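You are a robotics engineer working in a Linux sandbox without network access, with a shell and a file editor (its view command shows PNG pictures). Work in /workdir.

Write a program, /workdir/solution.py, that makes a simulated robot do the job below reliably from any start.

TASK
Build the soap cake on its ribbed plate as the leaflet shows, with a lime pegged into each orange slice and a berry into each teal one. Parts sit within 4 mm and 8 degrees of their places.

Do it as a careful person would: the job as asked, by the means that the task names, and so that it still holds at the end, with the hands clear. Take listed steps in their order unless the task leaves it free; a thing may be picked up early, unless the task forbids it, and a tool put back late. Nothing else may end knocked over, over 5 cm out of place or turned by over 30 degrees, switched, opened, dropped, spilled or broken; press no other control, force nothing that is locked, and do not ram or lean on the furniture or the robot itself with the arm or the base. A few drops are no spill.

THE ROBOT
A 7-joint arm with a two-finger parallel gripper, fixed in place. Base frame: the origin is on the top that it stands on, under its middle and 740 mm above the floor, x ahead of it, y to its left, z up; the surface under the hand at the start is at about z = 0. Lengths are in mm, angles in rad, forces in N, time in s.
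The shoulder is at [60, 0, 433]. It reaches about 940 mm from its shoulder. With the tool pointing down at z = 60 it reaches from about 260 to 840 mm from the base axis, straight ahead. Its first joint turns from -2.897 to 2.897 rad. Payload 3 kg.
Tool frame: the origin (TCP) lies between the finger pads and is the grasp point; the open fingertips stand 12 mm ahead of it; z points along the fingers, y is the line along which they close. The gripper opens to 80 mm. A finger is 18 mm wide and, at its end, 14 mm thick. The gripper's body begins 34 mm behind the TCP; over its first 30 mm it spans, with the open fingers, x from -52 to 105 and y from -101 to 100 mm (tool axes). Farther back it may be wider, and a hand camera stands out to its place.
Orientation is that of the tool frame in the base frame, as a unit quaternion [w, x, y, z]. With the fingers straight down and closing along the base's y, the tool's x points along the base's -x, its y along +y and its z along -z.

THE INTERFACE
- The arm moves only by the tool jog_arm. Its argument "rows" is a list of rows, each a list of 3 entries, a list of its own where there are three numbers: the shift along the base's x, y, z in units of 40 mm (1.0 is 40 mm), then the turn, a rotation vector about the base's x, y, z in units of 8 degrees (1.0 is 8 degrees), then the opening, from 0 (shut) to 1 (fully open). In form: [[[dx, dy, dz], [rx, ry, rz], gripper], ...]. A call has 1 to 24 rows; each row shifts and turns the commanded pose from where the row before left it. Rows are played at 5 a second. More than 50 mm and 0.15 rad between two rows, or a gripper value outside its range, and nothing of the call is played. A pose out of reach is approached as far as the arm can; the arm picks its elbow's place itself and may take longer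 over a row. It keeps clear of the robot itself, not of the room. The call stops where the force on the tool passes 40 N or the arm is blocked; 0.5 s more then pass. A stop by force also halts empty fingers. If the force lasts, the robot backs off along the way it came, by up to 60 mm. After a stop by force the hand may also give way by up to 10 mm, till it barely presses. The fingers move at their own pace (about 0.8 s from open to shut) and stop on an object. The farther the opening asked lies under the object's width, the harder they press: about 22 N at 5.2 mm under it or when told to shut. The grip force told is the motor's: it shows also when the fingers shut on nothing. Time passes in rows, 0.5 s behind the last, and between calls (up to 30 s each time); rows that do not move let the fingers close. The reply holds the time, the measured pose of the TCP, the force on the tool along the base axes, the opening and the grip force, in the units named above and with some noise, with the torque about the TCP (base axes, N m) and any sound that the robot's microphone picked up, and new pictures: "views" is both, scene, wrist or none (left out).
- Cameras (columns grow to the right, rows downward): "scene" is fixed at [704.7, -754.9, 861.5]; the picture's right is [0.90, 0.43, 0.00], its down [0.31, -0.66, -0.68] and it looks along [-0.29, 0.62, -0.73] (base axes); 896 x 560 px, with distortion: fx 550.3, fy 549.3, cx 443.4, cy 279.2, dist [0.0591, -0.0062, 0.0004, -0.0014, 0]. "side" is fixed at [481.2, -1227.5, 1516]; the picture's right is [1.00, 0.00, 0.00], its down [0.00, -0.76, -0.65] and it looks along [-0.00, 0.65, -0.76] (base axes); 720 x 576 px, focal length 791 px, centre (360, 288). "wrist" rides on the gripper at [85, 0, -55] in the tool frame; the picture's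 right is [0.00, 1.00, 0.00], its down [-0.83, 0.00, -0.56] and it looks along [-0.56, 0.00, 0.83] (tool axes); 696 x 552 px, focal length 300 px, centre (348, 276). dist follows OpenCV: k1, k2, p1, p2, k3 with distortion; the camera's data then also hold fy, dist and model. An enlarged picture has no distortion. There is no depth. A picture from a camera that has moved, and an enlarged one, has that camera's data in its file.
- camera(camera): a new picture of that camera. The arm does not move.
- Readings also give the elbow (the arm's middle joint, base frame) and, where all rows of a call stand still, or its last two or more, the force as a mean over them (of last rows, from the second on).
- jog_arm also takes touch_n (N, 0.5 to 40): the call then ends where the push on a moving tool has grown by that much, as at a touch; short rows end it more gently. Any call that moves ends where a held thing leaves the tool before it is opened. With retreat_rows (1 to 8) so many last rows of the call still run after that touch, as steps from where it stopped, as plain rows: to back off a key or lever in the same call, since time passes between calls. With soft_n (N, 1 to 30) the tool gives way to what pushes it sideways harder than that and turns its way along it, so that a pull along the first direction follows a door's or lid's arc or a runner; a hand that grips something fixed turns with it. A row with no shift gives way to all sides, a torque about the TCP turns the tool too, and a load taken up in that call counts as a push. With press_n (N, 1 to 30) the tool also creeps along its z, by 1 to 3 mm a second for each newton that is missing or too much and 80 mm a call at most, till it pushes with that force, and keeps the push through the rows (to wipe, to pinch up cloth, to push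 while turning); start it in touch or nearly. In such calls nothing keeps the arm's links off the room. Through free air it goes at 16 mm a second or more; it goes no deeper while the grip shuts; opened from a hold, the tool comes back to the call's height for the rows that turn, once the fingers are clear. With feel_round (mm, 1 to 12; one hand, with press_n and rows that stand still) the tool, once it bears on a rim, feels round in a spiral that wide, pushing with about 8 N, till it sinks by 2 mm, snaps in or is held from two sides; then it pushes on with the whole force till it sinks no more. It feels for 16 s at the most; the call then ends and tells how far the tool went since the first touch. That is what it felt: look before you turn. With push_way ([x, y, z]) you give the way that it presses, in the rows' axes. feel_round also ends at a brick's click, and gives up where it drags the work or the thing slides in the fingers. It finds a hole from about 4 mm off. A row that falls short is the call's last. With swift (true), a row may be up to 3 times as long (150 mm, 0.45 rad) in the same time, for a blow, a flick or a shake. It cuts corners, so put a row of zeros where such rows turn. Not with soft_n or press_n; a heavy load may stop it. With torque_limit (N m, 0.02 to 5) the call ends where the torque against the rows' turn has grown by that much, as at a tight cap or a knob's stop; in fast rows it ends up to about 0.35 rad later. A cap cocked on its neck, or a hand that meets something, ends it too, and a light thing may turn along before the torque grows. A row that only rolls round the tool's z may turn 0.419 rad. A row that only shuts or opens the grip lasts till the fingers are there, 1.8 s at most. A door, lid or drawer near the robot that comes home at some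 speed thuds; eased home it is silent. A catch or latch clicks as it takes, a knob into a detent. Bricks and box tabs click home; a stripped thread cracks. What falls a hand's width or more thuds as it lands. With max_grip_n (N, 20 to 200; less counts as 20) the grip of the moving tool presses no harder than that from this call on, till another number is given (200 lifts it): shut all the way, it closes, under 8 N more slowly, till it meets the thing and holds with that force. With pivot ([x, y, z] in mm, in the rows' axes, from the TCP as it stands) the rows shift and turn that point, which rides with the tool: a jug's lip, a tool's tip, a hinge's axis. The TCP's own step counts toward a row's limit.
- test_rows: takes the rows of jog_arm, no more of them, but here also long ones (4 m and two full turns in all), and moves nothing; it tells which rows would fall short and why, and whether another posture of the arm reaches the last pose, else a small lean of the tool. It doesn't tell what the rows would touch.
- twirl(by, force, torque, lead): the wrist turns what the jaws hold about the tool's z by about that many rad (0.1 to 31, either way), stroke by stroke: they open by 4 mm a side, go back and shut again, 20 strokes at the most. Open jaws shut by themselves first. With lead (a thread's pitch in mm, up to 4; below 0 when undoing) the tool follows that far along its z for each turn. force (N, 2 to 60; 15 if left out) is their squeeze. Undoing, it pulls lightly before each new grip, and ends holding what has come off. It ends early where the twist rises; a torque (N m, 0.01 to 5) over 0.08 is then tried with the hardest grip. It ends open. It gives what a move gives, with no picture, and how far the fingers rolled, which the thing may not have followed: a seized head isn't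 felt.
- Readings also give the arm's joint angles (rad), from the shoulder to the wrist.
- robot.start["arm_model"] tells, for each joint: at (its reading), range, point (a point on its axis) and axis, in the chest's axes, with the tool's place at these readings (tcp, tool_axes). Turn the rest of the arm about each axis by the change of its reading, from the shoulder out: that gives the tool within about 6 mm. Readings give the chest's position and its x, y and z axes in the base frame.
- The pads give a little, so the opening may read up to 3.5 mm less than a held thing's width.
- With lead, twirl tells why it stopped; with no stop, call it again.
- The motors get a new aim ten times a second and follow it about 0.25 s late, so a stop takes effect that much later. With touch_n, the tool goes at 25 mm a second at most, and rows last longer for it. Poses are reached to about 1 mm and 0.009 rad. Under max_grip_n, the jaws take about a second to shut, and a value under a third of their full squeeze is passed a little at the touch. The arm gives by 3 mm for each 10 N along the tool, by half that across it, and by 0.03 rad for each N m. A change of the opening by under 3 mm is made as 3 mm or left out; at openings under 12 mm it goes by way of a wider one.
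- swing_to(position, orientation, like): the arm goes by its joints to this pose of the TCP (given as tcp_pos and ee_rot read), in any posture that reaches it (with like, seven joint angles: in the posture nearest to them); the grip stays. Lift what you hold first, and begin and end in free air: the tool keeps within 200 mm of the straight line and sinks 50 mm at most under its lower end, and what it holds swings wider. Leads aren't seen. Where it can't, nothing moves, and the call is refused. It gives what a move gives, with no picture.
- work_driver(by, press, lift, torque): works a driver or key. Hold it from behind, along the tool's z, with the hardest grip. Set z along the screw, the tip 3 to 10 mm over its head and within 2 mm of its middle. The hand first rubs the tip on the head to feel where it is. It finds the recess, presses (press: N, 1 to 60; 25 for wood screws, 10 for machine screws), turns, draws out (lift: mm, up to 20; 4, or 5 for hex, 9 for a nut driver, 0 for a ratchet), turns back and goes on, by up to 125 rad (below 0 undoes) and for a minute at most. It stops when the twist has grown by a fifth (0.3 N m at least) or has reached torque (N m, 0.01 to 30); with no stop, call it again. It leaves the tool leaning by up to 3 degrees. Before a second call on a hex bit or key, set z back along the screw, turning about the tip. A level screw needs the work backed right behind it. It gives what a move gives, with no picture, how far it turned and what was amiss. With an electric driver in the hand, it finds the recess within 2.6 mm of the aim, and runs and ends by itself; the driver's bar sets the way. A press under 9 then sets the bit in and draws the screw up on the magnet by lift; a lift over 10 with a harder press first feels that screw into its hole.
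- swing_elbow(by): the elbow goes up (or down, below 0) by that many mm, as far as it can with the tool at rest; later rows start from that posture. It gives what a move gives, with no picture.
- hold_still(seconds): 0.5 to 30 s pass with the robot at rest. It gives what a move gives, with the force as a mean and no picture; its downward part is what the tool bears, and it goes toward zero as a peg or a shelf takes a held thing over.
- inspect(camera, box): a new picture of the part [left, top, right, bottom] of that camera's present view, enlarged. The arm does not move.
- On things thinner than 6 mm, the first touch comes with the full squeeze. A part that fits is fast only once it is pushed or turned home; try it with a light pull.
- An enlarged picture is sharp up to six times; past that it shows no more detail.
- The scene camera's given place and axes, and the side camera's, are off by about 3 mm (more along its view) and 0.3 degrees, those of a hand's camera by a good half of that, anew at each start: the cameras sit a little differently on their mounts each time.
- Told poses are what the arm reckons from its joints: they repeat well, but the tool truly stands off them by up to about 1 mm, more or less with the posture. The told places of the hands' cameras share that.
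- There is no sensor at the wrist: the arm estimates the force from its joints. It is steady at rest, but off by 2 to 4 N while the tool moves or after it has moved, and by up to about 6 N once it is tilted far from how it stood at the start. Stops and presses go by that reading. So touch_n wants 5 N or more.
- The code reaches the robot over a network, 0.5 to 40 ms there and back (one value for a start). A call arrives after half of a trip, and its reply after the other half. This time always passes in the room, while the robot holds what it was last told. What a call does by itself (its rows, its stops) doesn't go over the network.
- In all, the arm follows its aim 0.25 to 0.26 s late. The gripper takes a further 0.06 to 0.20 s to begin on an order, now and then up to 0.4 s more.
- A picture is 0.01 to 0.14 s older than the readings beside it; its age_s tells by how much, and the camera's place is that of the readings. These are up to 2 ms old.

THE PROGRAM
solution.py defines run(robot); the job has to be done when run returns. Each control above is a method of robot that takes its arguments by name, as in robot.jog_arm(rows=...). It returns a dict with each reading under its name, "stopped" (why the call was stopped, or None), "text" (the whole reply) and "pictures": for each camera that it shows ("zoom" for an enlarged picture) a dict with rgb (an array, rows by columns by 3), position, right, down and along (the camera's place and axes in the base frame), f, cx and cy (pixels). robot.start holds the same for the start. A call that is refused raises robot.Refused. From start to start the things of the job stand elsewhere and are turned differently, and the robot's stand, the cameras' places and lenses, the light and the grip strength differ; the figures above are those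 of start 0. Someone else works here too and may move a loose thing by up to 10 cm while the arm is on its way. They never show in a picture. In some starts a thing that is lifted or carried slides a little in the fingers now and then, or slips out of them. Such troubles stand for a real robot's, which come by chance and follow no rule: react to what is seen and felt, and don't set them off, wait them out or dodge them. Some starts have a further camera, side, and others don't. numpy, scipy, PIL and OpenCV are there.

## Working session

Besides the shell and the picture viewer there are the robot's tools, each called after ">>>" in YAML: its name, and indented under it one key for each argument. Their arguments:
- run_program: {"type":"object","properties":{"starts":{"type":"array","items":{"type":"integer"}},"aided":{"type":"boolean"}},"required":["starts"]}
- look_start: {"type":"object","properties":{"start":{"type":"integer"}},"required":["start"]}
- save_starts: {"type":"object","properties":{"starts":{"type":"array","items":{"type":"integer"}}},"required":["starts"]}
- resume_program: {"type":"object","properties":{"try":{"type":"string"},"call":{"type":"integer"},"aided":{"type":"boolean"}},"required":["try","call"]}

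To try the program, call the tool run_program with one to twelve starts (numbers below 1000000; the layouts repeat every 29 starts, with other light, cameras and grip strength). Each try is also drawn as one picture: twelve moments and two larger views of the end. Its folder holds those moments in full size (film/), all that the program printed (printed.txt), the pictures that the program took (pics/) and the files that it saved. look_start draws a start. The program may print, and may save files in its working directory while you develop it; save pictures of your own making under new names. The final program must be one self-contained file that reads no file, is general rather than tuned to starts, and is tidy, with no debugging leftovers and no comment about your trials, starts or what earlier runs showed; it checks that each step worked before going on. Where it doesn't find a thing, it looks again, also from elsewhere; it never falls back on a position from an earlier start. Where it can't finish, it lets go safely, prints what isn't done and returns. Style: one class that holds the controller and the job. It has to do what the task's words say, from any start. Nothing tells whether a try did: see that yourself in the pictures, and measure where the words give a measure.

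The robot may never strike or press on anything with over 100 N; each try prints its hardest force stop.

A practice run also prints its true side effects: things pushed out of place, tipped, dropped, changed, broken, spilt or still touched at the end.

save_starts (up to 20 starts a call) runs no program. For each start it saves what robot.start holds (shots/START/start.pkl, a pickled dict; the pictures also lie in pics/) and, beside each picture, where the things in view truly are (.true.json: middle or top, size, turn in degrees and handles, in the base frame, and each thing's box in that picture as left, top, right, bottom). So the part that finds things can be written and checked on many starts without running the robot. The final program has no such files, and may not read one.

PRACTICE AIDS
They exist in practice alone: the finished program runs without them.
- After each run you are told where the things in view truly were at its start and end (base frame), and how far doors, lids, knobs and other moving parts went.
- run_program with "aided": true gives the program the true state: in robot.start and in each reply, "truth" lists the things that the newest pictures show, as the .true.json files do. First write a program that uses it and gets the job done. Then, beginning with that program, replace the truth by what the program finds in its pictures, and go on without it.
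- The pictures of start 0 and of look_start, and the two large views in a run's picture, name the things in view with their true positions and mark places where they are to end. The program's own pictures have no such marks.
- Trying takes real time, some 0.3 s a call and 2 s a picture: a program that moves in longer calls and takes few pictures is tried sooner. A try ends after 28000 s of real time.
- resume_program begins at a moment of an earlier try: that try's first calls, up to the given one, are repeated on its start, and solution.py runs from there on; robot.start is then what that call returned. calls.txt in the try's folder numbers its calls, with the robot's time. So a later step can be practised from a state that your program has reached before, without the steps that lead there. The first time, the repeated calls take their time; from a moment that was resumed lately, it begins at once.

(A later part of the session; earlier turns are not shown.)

```bash
cd /workdir; cat > tmp/truth.py <<'E'
import json,glob,pickle
def truth(s):
    out={}
    for f in sorted(glob.glob(f'/workdir/shots/{s}/pics/*.true.json')):
        for t in json.load(open(f))['things']:
            out[(t['name'],tuple(t['centre']))]=t
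    return list(out.values())
E
python3 -c "
import sys; sys.path.insert(0,'tmp')
from truth import *
import numpy as np
for s in range(29):
    d=pickle.load(open(f'shots/{s}/start.pkl','rb'))
    T=truth(s)
    print(s,len(T),d['tcp_pos'],d['ee_rot'],list(d['pictures']), 'r', int(min(np.hypot(*t['centre'][:2]) for t in T)), int(max(np.hypot(*t['centre'][:2]) for t in T)), 'az',int(min(np.degrees(np.arctan2(t['centre'][1],t['centre'][0])) for t in T)),int(max(np.degrees(np.arctan2(t['centre'][1],t['centre'][0])) for t in T)))
    for t in T:
        if t['tilt']!=0 or t['foot_top_z'][0] not in (0,9): print('     ',t['name'],t['centre'],t['size'],t['yaw'],t['tilt'],t['foot_top_z'])
"
```

```text
0 16 [555.4, 30.4, 301.0] [0.0, 0.0, 1.0, 0.0] ['scene', 'wrist', 'side'] r 257 845 az -36 49
      mint soap slice [194.0, 230.0, 26.0] [53.0, 60.0, 40.0] 152.0 14 [-1.0, 53.0]
1 16 [443.4, -196.3, 327.3] [-0.001, 0.0, 1.0, 0.0] ['scene', 'wrist', 'side'] r 175 901 az -35 35
      mint soap slice [444.0, 281.0, 23.0] [53.0, 60.0, 40.0] -107.0 11 [-4.0, 50.0]
      soap berry [201.0, 78.0, 9.0] [19.0, 19.0, 33.0] -30.0 90 [-4.0, 23.0]
      mint soap slice [577.0, 405.0, 24.0] [53.0, 60.0, 40.0] -98.0 14 [-5.0, 53.0]
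      lemongrass soap slice [838.0, 332.0, 25.0] [53.0, 60.0, 40.0] 155.0 17 [-6.0, 55.0]
2 16 [425.2, -100.4, 277.7] [0.0, 0.0, 1.0, 0.0] ['scene', 'wrist', 'side'] r 178 908 az -40 34
      mint soap slice [776.0, 401.0, 24.0] [53.0, 60.0, 40.0] -76.0 16 [-5.0, 54.0]
      mint soap slice [578.0, 402.0, 24.0] [53.0, 60.0, 40.0] 36.0 15 [-5.0, 53.0]
      pegged soap lime [445.0, -151.0, 16.0] [14.0, 47.0, 33.0] -52.0 93 [6.0, 26.0]
3 16 [472.9, 107.6, 359.4] [0.001, -0.001, 1.0, 0.0] ['scene', 'wrist', 'side'] r 264 900 az -37 34
      lemongrass soap slice [464.0, 287.0, 24.0] [53.0, 60.0, 40.0] 52.0 15 [-5.0, 53.0]
      mint soap slice [594.0, 410.0, 25.0] [53.0, 60.0, 40.0] -39.0 13 [-1.0, 51.0]
      soap berry [237.0, 117.0, 9.0] [19.0, 19.0, 33.0] -137.0 90 [-4.0, 23.0]
      soap berry [366.0, -48.0, 30.0] [19.0, 19.0, 33.0] -135.0 0 [13.0, 46.0]
      lemongrass soap slice [789.0, 369.0, 27.0] [53.0, 60.0, 40.0] 13.0 14 [-2.0, 56.0]
4 16 [360.6, 359.1, 279.9] [0.0, 0.001, 1.0, 0.0] ['scene', 'wrist', 'side'] r 233 887 az -34 42
      lemongrass soap slice [517.0, 341.0, 24.0] [53.0, 60.0, 40.0] -115.0 14 [-5.0, 52.0]
      pegged soap lime [223.0, -70.0, 16.0] [14.0, 47.0, 33.0] -137.0 93 [6.0, 26.0]
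5 16 [485.1, 5.3, 257.6] [0.0, 0.0, 1.0, 0.0] ['scene', 'wrist', 'side'] r 234 887 az -28 45
      pegged soap lime [362.0, -52.0, 29.0] [14.0, 47.0, 33.0] -135.0 0 [13.0, 46.0]
6 16 [236.8, 333.5, 337.7] [-0.001, 0.0, 1.0, -0.001] ['scene', 'wrist', 'side'] r 207 909 az -37 36
      pegged soap lime [207.0, -4.0, 13.0] [14.0, 47.0, 33.0] 139.0 126 [-5.0, 32.0]
      pegged soap lime [419.0, -101.0, 29.0] [14.0, 47.0, 33.0] -135.0 0 [13.0, 46.0]
7 16 [482.9, 48.5, 290.5] [0.0, -0.001, 1.0, 0.0] ['scene', 'wrist', 'side'] r 221 761 az -77 21
      mint soap slice [124.0, -184.0, 25.0] [53.0, 60.0, 40.0] 179.0 11 [0.0, 50.0]
      pegged soap lime [239.0, -616.0, 29.0] [14.0, 47.0, 33.0] 177.0 3 [11.0, 47.0]
      soap berry [371.0, -371.0, 18.0] [19.0, 19.0, 33.0] -179.0 90 [7.0, 30.0]
      lemongrass soap slice [384.0, 122.0, 27.0] [53.0, 60.0, 40.0] 168.0 13 [-1.0, 54.0]
      pegged soap lime [293.0, -531.0, 29.0] [14.0, 47.0, 33.0] -90.0 0 [13.0, 46.0]
      soap berry [368.0, -531.0, 30.0] [19.0, 19.0, 33.0] -90.0 0 [13.0, 46.0]
8 16 [451.7, -62.5, 298.8] [0.001, 0.001, 1.0, 0.0] ['scene', 'wrist', 'side'] r 187 899 az -33 30
      lemongrass soap slice [432.0, 251.0, 25.0] [53.0, 60.0, 40.0] -45.0 13 [0.0, 50.0]
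      mint soap slice [767.0, 398.0, 26.0] [53.0, 60.0, 40.0] 141.0 15 [-2.0, 54.0]
      lemongrass soap slice [836.0, 332.0, 26.0] [53.0, 60.0, 40.0] 9.0 11 [-1.0, 54.0]
9 16 [274.5, 312.6, 343.8] [0.001, 0.0, 1.0, 0.0] ['scene', 'wrist', 'side'] r 271 842 az -33 47
      mint soap slice [697.0, 465.0, 27.0] [53.0, 60.0, 40.0] 65.0 15 [-2.0, 55.0]
10 16 [343.1, 342.8, 299.7] [0.0, 0.0, 1.0, 0.0] ['scene', 'wrist', 'side'] r 195 882 az -36 33
      mint soap slice [517.0, 342.0, 23.0] [53.0, 60.0, 40.0] -147.0 11 [-4.0, 50.0]
      mint soap slice [805.0, 361.0, 26.0] [53.0, 60.0, 40.0] 140.0 15 [-1.0, 53.0]
11 16 [477.3, -88.1, 264.8] [0.001, 0.0, 1.0, 0.0] ['scene', 'wrist', 'side'] r 229 852 az -36 38
      pegged soap lime [451.0, -63.0, 16.0] [14.0, 47.0, 33.0] -60.0 93 [6.0, 26.0]
12 16 [514.9, 219.7, 251.9] [0.0, 0.001, 1.0, 0.0] ['scene', 'wrist', 'side'] r 182 881 az -42 37
      soap berry [174.0, -157.0, 18.0] [19.0, 19.0, 33.0] -47.0 90 [5.0, 32.0]
      pegged soap lime [379.0, -141.0, 29.0] [14.0, 47.0, 33.0] 74.0 0 [13.0, 46.0]
      pegged soap lime [438.0, -49.0, 16.0] [14.0, 47.0, 33.0] -154.0 93 [6.0, 26.0]
      mint soap slice [805.0, 360.0, 26.0] [53.0, 60.0, 40.0] 59.0 15 [-1.0, 54.0]
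13 16 [522.1, -180.6, 255.6] [0.0, 0.0, 1.0, 0.0] ['scene', 'wrist', 'side'] r 180 873 az -33 40
      soap berry [366.0, -48.0, 30.0] [19.0, 19.0, 33.0] -135.0 0 [13.0, 46.0]
      pegged soap lime [439.0, -37.0, 16.0] [14.0, 47.0, 33.0] 115.0 93 [6.0, 26.0]
14 16 [470.7, -153.8, 275.6] [-0.001, 0.001, 1.0, 0.001] ['scene', 'wrist', 'side'] r 230 792 az -31 37
15 16 [547.9, -80.5, 267.7] [0.0, 0.0, 1.0, 0.001] ['scene', 'wrist', 'side'] r 242 818 az -36 39
      mint soap slice [421.0, 253.0, 24.0] [53.0, 60.0, 40.0] 3.0 13 [-4.0, 52.0]
      soap berry [464.0, -22.0, 18.0] [19.0, 19.0, 33.0] -62.0 90 [5.0, 32.0]
16 16 [485.0, 0.2, 281.8] [0.0, 0.0, 1.0, 0.0] ['scene', 'wrist', 'side'] r 198 846 az -36 35
      mint soap slice [706.0, 467.0, 26.0] [53.0, 60.0, 40.0] -30.0 11 [-1.0, 52.0]
      pegged soap lime [327.0, -88.0, 29.0] [14.0, 47.0, 33.0] -135.0 0 [13.0, 46.0]
17 16 [248.5, 407.8, 317.3] [0.0, 0.0, 1.0, 0.0] ['scene', 'wrist', 'side'] r 213 662 az -33 81
      pegged soap lime [345.0, 77.0, 16.0] [14.0, 47.0, 33.0] 1.0 93 [6.0, 26.0]
18 16 [418.5, -141.9, 268.1] [0.0, 0.0, 1.0, 0.0] ['scene', 'wrist', 'side'] r 200 879 az -39 35
      lemongrass soap slice [680.0, 487.0, 24.0] [53.0, 60.0, 40.0] -151.0 17 [-5.0, 54.0]
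      mint soap slice [784.0, 399.0, 24.0] [53.0, 60.0, 40.0] -79.0 14 [-5.0, 52.0]
      pegged soap lime [455.0, -159.0, 16.0] [14.0, 47.0, 33.0] 93.0 93 [6.0, 26.0]
19 16 [246.5, 373.2, 353.1] [0.0, 0.0, 1.0, 0.0] ['scene', 'wrist', 'side'] r 279 895 az -41 46
      pegged soap lime [472.0, -77.0, 16.0] [14.0, 47.0, 33.0] 140.0 93 [6.0, 26.0]
20 16 [436.8, -195.5, 314.0] [0.0, 0.0, 1.0, 0.0] ['scene', 'wrist', 'side'] r 206 911 az -38 35
      mint soap slice [683.0, 480.0, 26.0] [53.0, 60.0, 40.0] 31.0 15 [-2.0, 54.0]
      pegged soap lime [327.0, -88.0, 29.0] [14.0, 47.0, 33.0] -135.0 0 [13.0, 46.0]
21 16 [268.9, 453.0, 315.4] [0.0, 0.0, 1.0, -0.001] ['scene', 'wrist', 'side'] r 171 903 az -28 44
      pegged soap lime [246.0, 62.0, 8.0] [14.0, 47.0, 33.0] 155.0 85 [-7.0, 22.0]
      lemongrass soap slice [840.0, 333.0, 25.0] [53.0, 60.0, 40.0] 171.0 20 [-7.0, 57.0]
      pegged soap lime [473.0, -131.0, 16.0] [14.0, 47.0, 33.0] -68.0 93 [6.0, 26.0]
      soap berry [404.0, -3.0, 26.0] [19.0, 19.0, 33.0] -96.0 180 [9.0, 42.0]
22 16 [320.0, 296.9, 297.6] [0.0, 0.001, 1.0, 0.001] ['scene', 'wrist', 'side'] r 214 912 az -32 34
      pegged soap lime [356.0, 26.0, 16.0] [14.0, 47.0, 33.0] -39.0 93 [6.0, 26.0]
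      mint soap slice [732.0, 439.0, 25.0] [53.0, 60.0, 40.0] -79.0 21 [-7.0, 58.0]
      pegged soap lime [214.0, 6.0, 14.0] [14.0, 47.0, 33.0] -44.0 123 [-4.0, 31.0]
      mint soap slice [605.0, 413.0, 27.0] [53.0, 60.0, 40.0] -168.0 12 [-1.0, 55.0]
      pegged soap lime [327.0, -88.0, 29.0] [14.0, 47.0, 33.0] -135.0 0 [13.0, 46.0]
23 16 [467.1, -143.6, 270.4] [0.0, -0.001, 1.0, 0.0] ['scene', 'wrist', 'side'] r 235 903 az -18 34
      lemongrass soap slice [450.0, 277.0, 23.0] [53.0, 60.0, 40.0] -140.0 12 [-4.0, 51.0]
      mint soap slice [375.0, 205.0, 23.0] [53.0, 60.0, 40.0] -116.0 12 [-4.0, 51.0]
      soap berry [228.0, 101.0, 9.0] [19.0, 19.0, 33.0] 43.0 90 [-2.0, 21.0]
      mint soap slice [592.0, 400.0, 26.0] [53.0, 60.0, 40.0] 27.0 21 [-6.0, 58.0]
      soap berry [322.0, -92.0, 30.0] [19.0, 19.0, 33.0] -135.0 0 [13.0, 46.0]
      pegged soap lime [440.0, 28.0, 16.0] [14.0, 47.0, 33.0] 134.0 93 [6.0, 26.0]
24 16 [89.0, 382.9, 332.7] [0.0, 0.0, 1.0, 0.0] ['scene', 'wrist', 'side'] r 166 707 az -29 73
      mint soap slice [316.0, 631.0, 24.0] [53.0, 60.0, 40.0] -7.0 16 [-5.0, 54.0]
25 16 [380.5, -300.9, 316.1] [0.0, 0.0, 1.0, 0.0] ['scene', 'wrist', 'side'] r 187 845 az -147 -46
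      lemongrass soap slice [310.0, -485.0, 24.0] [53.0, 60.0, 40.0] -42.0 14 [-5.0, 52.0]
      lemongrass soap slice [224.0, -815.0, 25.0] [53.0, 60.0, 40.0] 138.0 11 [0.0, 50.0]
26 16 [462.4, -146.2, 262.8] [0.0, 0.001, 1.0, 0.0] ['scene', 'wrist', 'side'] r 173 839 az -36 41
      mint soap slice [695.0, 471.0, 26.0] [53.0, 60.0, 40.0] 53.0 15 [-1.0, 53.0]
27 16 [484.5, 147.4, 349.1] [0.0, 0.0, 1.0, 0.0] ['scene', 'wrist', 'side'] r 184 883 az -33 34
      soap berry [200.0, 45.0, 9.0] [19.0, 19.0, 33.0] 50.0 90 [-4.0, 23.0]
      pegged soap lime [182.0, -29.0, 14.0] [14.0, 47.0, 33.0] -43.0 123 [-4.0, 31.0]
      mint soap slice [812.0, 349.0, 27.0] [53.0, 60.0, 40.0] 70.0 14 [-2.0, 55.0]
28 16 [265.0, 378.5, 299.5] [0.0, 0.0, 1.0, 0.0] ['scene', 'wrist', 'side'] r 213 907 az -20 42
      soap berry [507.0, 87.0, 18.0] [19.0, 19.0, 33.0] -46.0 90 [5.0, 32.0]
      soap berry [415.0, -35.0, 30.0] [19.0, 19.0, 33.0] -135.0 0 [13.0, 46.0]
```

```bash
cd /workdir; python3 -c "
from PIL import Image, ImageDraw
for k,L in enumerate([[13,14,15,16,17,18,19,20,21],[22,23,24,25,26,27,28]]):
    im=Image.new('RGB',(640*3,400*3))
    for i,s in enumerate(L):
        p=Image.open(f'shots/{s}/pics/000_scene.png').resize((640,400),Image.LANCZOS)
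        ImageDraw.Draw(p).text((5,5),str(s),fill=(255,0,0))
        im.paste(p,((i%3)*640,(i//3)*400))
    im.save(f'tmp/m{k}.png')
"
```

```text
(no output)
```

View /workdir/tmp/m0.png

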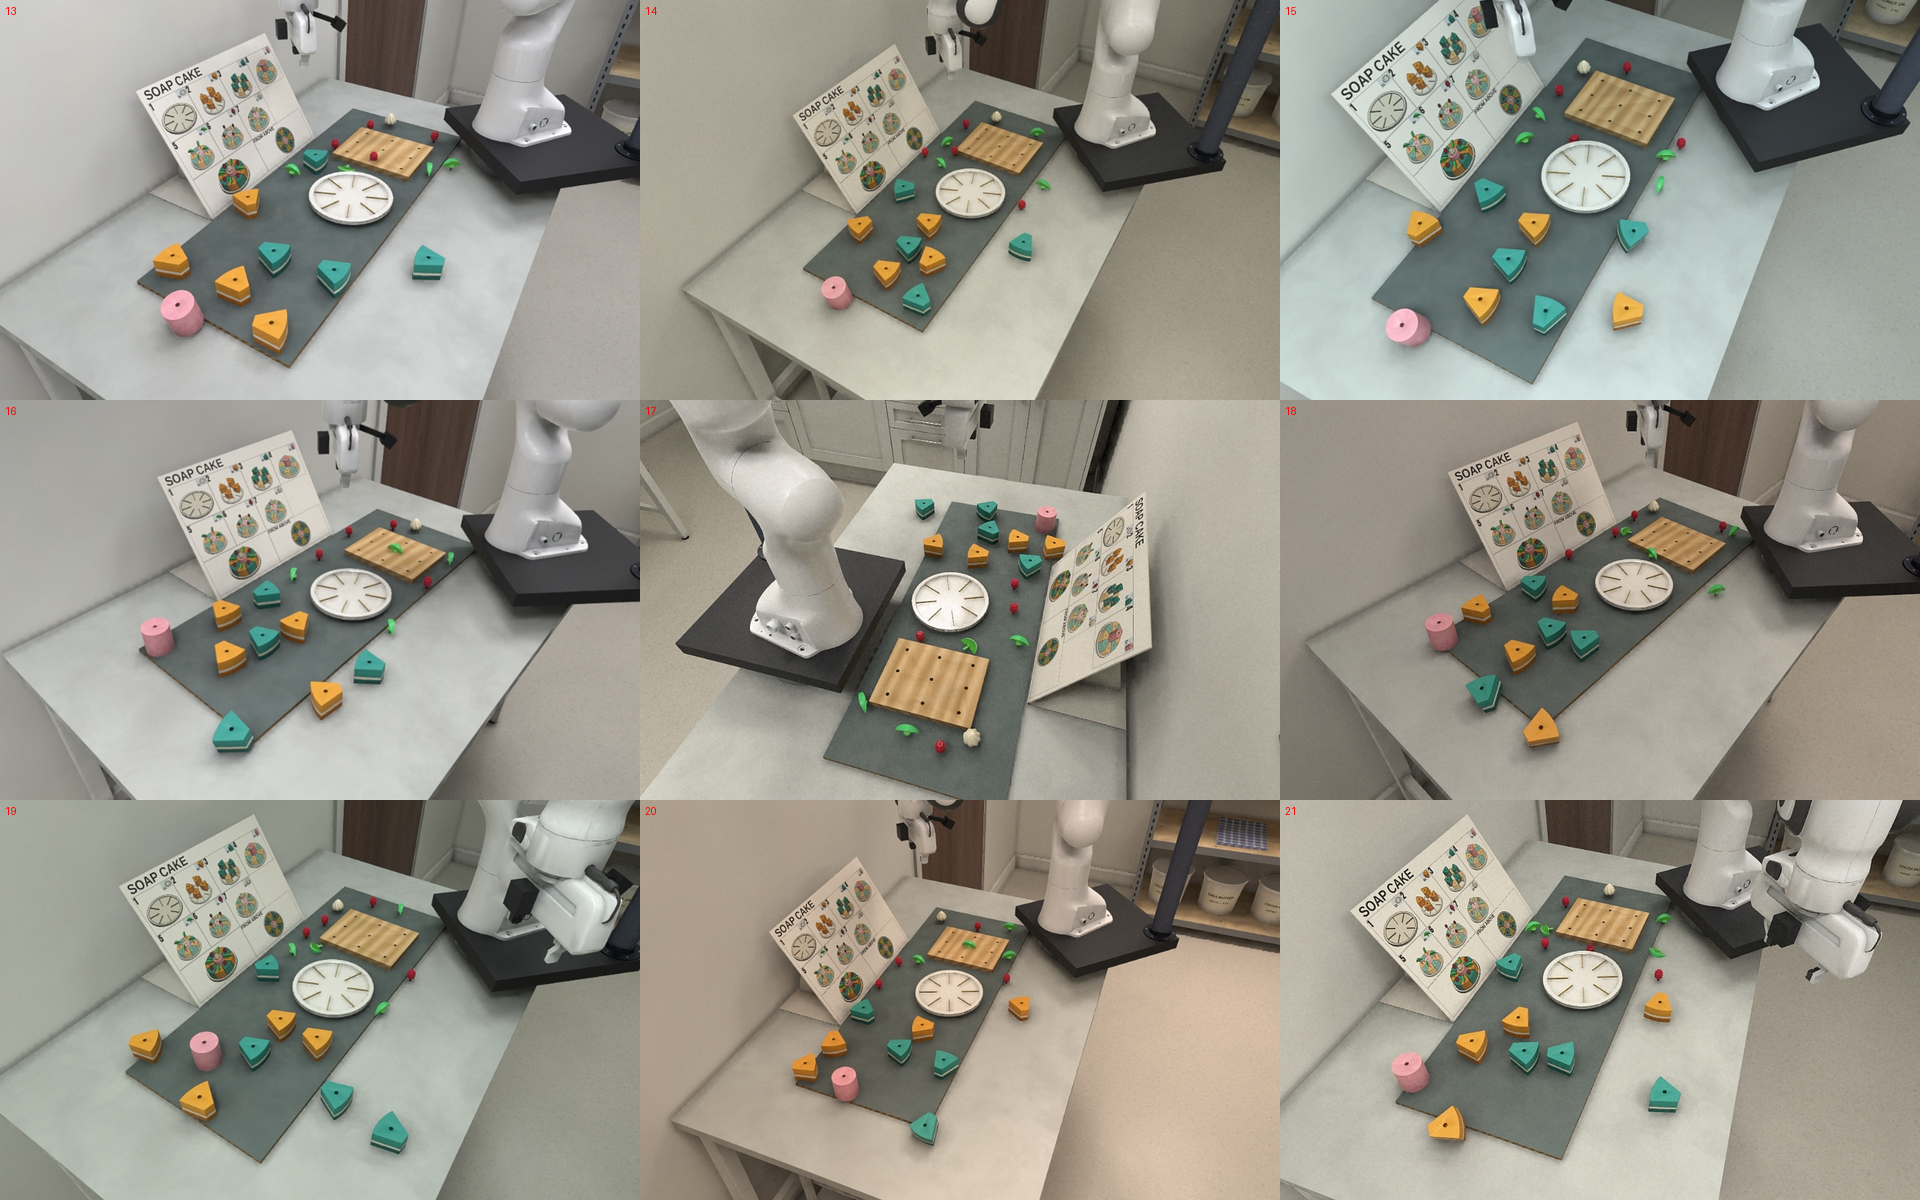

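View /workdir/tmp/m1.png

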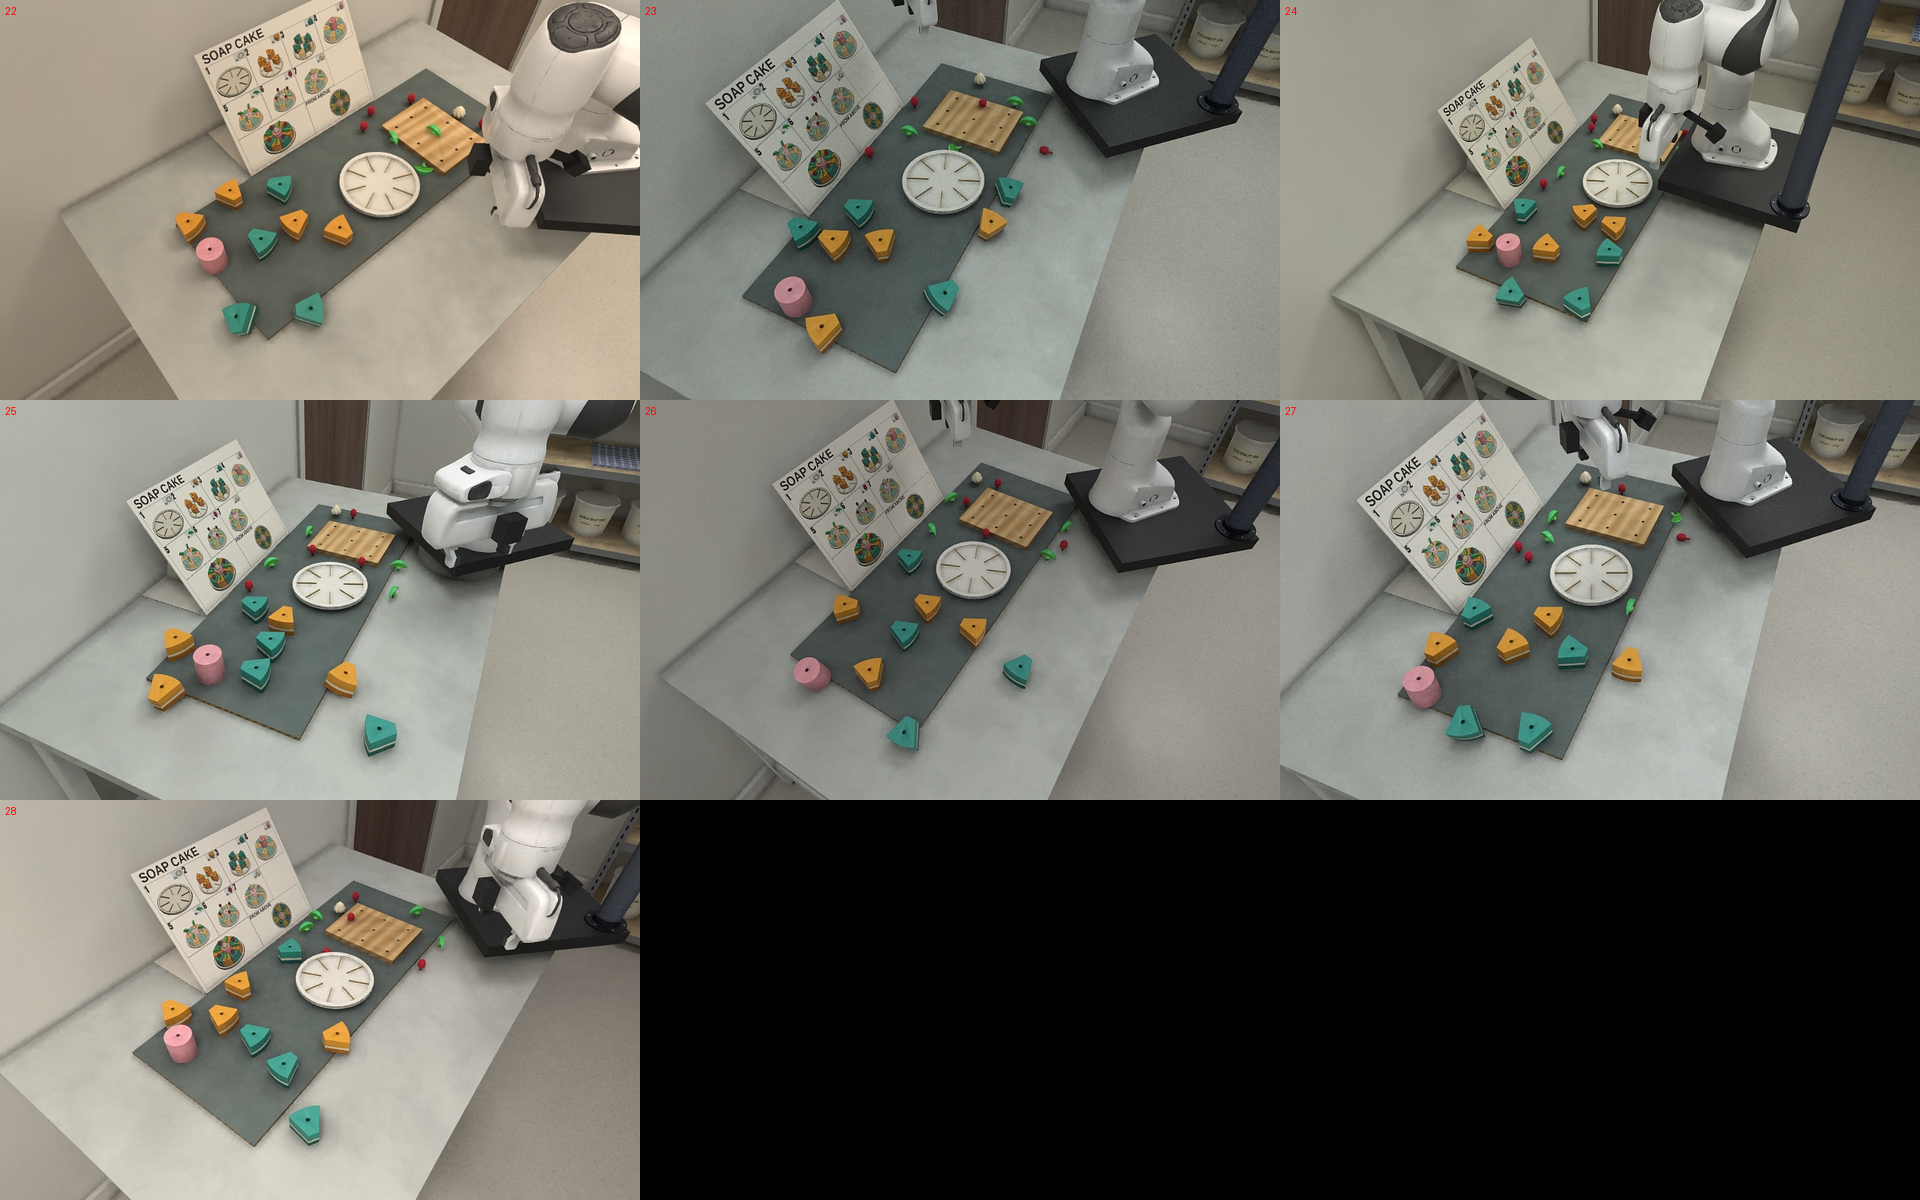

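```bash
cd /workdir; cat > solution.py <<'E'
import numpy as np, pickle
def run(robot):
    def z(cam,box):
        r=robot.inspect(camera=cam,box=box)
        p=r['pictures']['zoom']
        print(box,{k:(v if k!='rgb' else v.shape) for k,v in p.items()})
        print(r['text'])
    z('scene',[260,0,560,230])
    z('scene',[260,20,410,130])
    z('scene',[380,0,530,110])
    z('scene',[290,120,440,230])
    z('scene',[410,70,560,180])
    z('scene',[460,190,610,310])
    z('scene',[590,270,720,330])
    z('scene',[620,90,740,170])
    z('scene',[270,250,470,340])
E
```

```text
(no output)
```

>>> run_program:
  starts: [3]
  aided: true

```text
start 3: the program ran to its end; ended at 0 s after 9 calls; force stops 0; side effects: none; picture: runs/003_start3/film.png
truly, at the start (base frame, mm): lemongrass soap slice middle [464.0, 287.0, 24.0], turned 52.0 degrees; pegged soap lime middle [531.0, 220.0, 25.0], turned 87.0 degrees; mint soap slice middle [594.0, 410.0, 25.0], turned -39.0 degrees; soap berry middle [237.0, 117.0, 9.0], turned -137.0 degrees; lemongrass soap slice middle [877.0, 203.0, 29.0], turned 20.0 degrees; pegged soap lime middle [318.0, 139.0, 16.0], turned 81.0 degrees; mint soap slice middle [695.0, 433.0, 29.0], turned 164.0 degrees; soap berry middle [366.0, -48.0, 30.0], turned -135.0 degrees; lemongrass soap slice middle [789.0, 369.0, 27.0], turned 13.0 degrees; pegged soap lime middle [474.0, -168.0, 25.0], turned 173.0 degrees; mint soap slice middle [710.0, 85.0, 29.0], turned 133.0 degrees; soap berry middle [346.0, -267.0, 26.0], turned -51.0 degrees; lemongrass soap slice middle [603.0, 182.0, 29.0], turned 135.0 degrees; pegged soap lime middle [509.0, -98.0, 25.0], turned -7.0 degrees; mint soap slice middle [667.0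, 246.0, 29.0], turned 135.0 degrees; soap berry middle [587.0, -7.0, 26.0], turned 108.0 degrees
truly, at the end (base frame, mm): lemongrass soap slice middle [464.0, 287.0, 24.0], turned 52.0 degrees; pegged soap lime middle [531.0, 220.0, 25.0], turned 87.0 degrees; mint soap slice middle [594.0, 410.0, 25.0], turned -39.0 degrees; soap berry middle [237.0, 117.0, 9.0], turned -137.0 degrees; lemongrass soap slice middle [877.0, 203.0, 29.0], turned 20.0 degrees; pegged soap lime middle [318.0, 139.0, 16.0], turned 81.0 degrees; mint soap slice middle [695.0, 433.0, 29.0], turned 164.0 degrees; soap berry middle [366.0, -48.0, 30.0], turned -135.0 degrees; lemongrass soap slice middle [789.0, 369.0, 27.0], turned 13.0 degrees; pegged soap lime middle [474.0, -168.0, 25.0], turned 173.0 degrees; mint soap slice middle [710.0, 85.0, 29.0], turned 133.0 degrees; soap berry middle [346.0, -267.0, 26.0], turned -51.0 degrees; lemongrass soap slice middle [603.0, 182.0, 29.0], turned 135.0 degrees; pegged soap lime middle [509.0, -98.0, 25.0], turned -7.0 degrees; mint soap slice middle [667.0, 246.0, 29.0], turned 135.0 degrees; soap berry middle [587.0, -7.0, 26.0], turned 108.0 degrees
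 array([-0.9801, -0.1983,  0.    ]), 'down': array([-0.1519,  0.7506, -0.643 ]), 'along': array([ 0.1275, -0.6302, -0.7659]), 'f': 3836.8, 'cx': 1001.8, 'cy': 1328.1, 'age_s': 0.058, 'rgb': (563, 896, 3)}
5.15 times; it has an f, cx and cy of its own
[380, 0, 530, 110] {'position': array([444.2, 833.4, 835. ]), 'right': array([-0.9801, -0.1983,  0.    ]), 'down': array([-0.1519,  0.7506, -0.643 ]), 'along': array([ 0.1275, -0.6302, -0.7659]), 'f': 3859.4, 'cx': 387.7, 'cy': 1438.0, 'age_s': 0.032, 'rgb': (563, 896, 3)}
5.18 times; it has an f, cx and cy of its own
[290, 120, 440, 230] {'position': array([444.2, 833.4, 835. ]), 'right': array([-0.9801, -0.1983,  0.    ]), 'down': array([-0.1519,  0.7506, -0.643 ]), 'along': array([ 0.1275, -0.6302, -0.7659]), 'f': 3814.5, 'cx': 847.8, 'cy': 814.5, 'age_s': 0.062, 'rgb': (563, 896, 3)}
5.12 times; it has an f, cx and cy of its own
[410, 70, 560, 180] {'position': array([444.2, 833.4, 835. ]), 'right': array([-0.9801, -0.1983,  0.    ]), 'down': array([-0.1519,  0.7506, -0.643 ]), 'along': array([ 0.1275, -0.6302, -0.7659]), 'f': 3831.2, 'cx': 234.3, 'cy': 1073.2, 'age_s': 0.046, 'rgb': (563, 896, 3)}
5.14 times; it has an f, cx and cy of its own
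[460, 190, 610, 310] {'position': array([444.2, 833.4, 835. ]), 'right': array([-0.9801, -0.1983,  0.    ]), 'down': array([-0.1519,  0.7506, -0.643 ]), 'along': array([ 0.1275, -0.6302, -0.7659]), 'f': 3491.5, 'cx': 19.5, 'cy': 418.5, 'age_s': 0.076, 'rgb': (563, 896, 3)}
4.69 times; it has an f, cx and cy of its own
[590, 270, 720, 330] {'position': array([444.2, 833.4, 835. ]), 'right': array([-0.9801, -0.1983,  0.    ]), 'down': array([-0.1519,  0.7506, -0.643 ]), 'along': array([ 0.1275, -0.6302, -0.7659]), 'f': 5194.6, 'cx': -1020.1, 'cy': 136.5, 'age_s': 0.049, 'rgb': (563, 896, 3)}
6.97 times; it has an f, cx and cy of its own
[620, 90, 740, 170] {'position': array([444.2, 833.4, 835. ]), 'right': array([-0.9801, -0.1983,  0.    ]), 'down': array([-0.1519,  0.7506, -0.643 ]), 'along': array([ 0.1275, -0.6302, -0.7659]), 'f': 5247.8, 'cx': -1206.4, 'cy': 1327.2, 'age_s': 0.069, 'rgb': (563, 896, 3)}
7.04 times; it has an f, cx and cy of its own
[270, 250, 470, 340] {'position': array([444.2, 833.4, 835. ]), 'right': array([-0.9801, -0.1983,  0.    ]), 'down': array([-0.1519,  0.7506, -0.643 ]), 'along': array([ 0.1275, -0.6302, -0.7659]), 'f': 3350.2, 'cx': 776.3, 'cy': 210.4, 'age_s': 0.043, 'rgb': (563, 896, 3)}
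4.50 times; it has an f, cx and cy of its own
```

```bash
cd /workdir; ls -R runs/003_start3 | head -60; cat runs/003_start3/calls.txt; python3 -c "
from PIL import Image
import glob
F=sorted(glob.glob('runs/003_start3/pics/*zoom*.png'));print(F)
im=Image.new('RGB',(896*2,563*2))
for i,f in enumerate(F[1:5]): im.paste(Image.open(f),((i%2)*896,(i//2)*563))
im.save('tmp/m0.png')
im=Image.new('RGB',(896*2,563*2))
for i,f in enumerate(F[5:9]): im.paste(Image.open(f),((i%2)*896,(i//2)*563))
im.save('tmp/m1.png')
"
```

```text
runs/003_start3:
calls.txt
film
film.png
pics
printed.txt
solution.py

runs/003_start3/film:
00_0s.png
01_0s.png
02_0s.png
03_0s.png
04_0s.png
05_0s.png
06_0s.png
07_0s.png
08_0s.png
09_0s.png
10_0s.png
11_0s.png

runs/003_start3/pics:
000_scene.json
000_scene.png
000_side.json
000_side.png
000_wrist.json
000_wrist.png
001_zoom.json
001_zoom.png
002_zoom.json
002_zoom.png
003_zoom.json
003_zoom.png
004_zoom.json
004_zoom.png
005_zoom.json
005_zoom.png
006_zoom.json
006_zoom.png
007_zoom.json
007_zoom.png
008_zoom.json
008_zoom.png
009_zoom.json
009_zoom.png
1 0.1 s inspect
2 0.1 s inspect
3 0.1 s inspect
4 0.2 s inspect
5 0.2 s inspect
6 0.2 s inspect
7 0.3 s inspect
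8 0.3 s inspect
9 0.3 s inspect
['runs/003_start3/pics/001_zoom.png', 'runs/003_start3/pics/002_zoom.png', 'runs/003_start3/pics/003_zoom.png', 'runs/003_start3/pics/004_zoom.png', 'runs/003_start3/pics/005_zoom.png', 'runs/003_start3/pics/006_zoom.png', 'runs/003_start3/pics/007_zoom.png', 'runs/003_start3/pics/008_zoom.png', 'runs/003_start3/pics/009_zoom.png']
```

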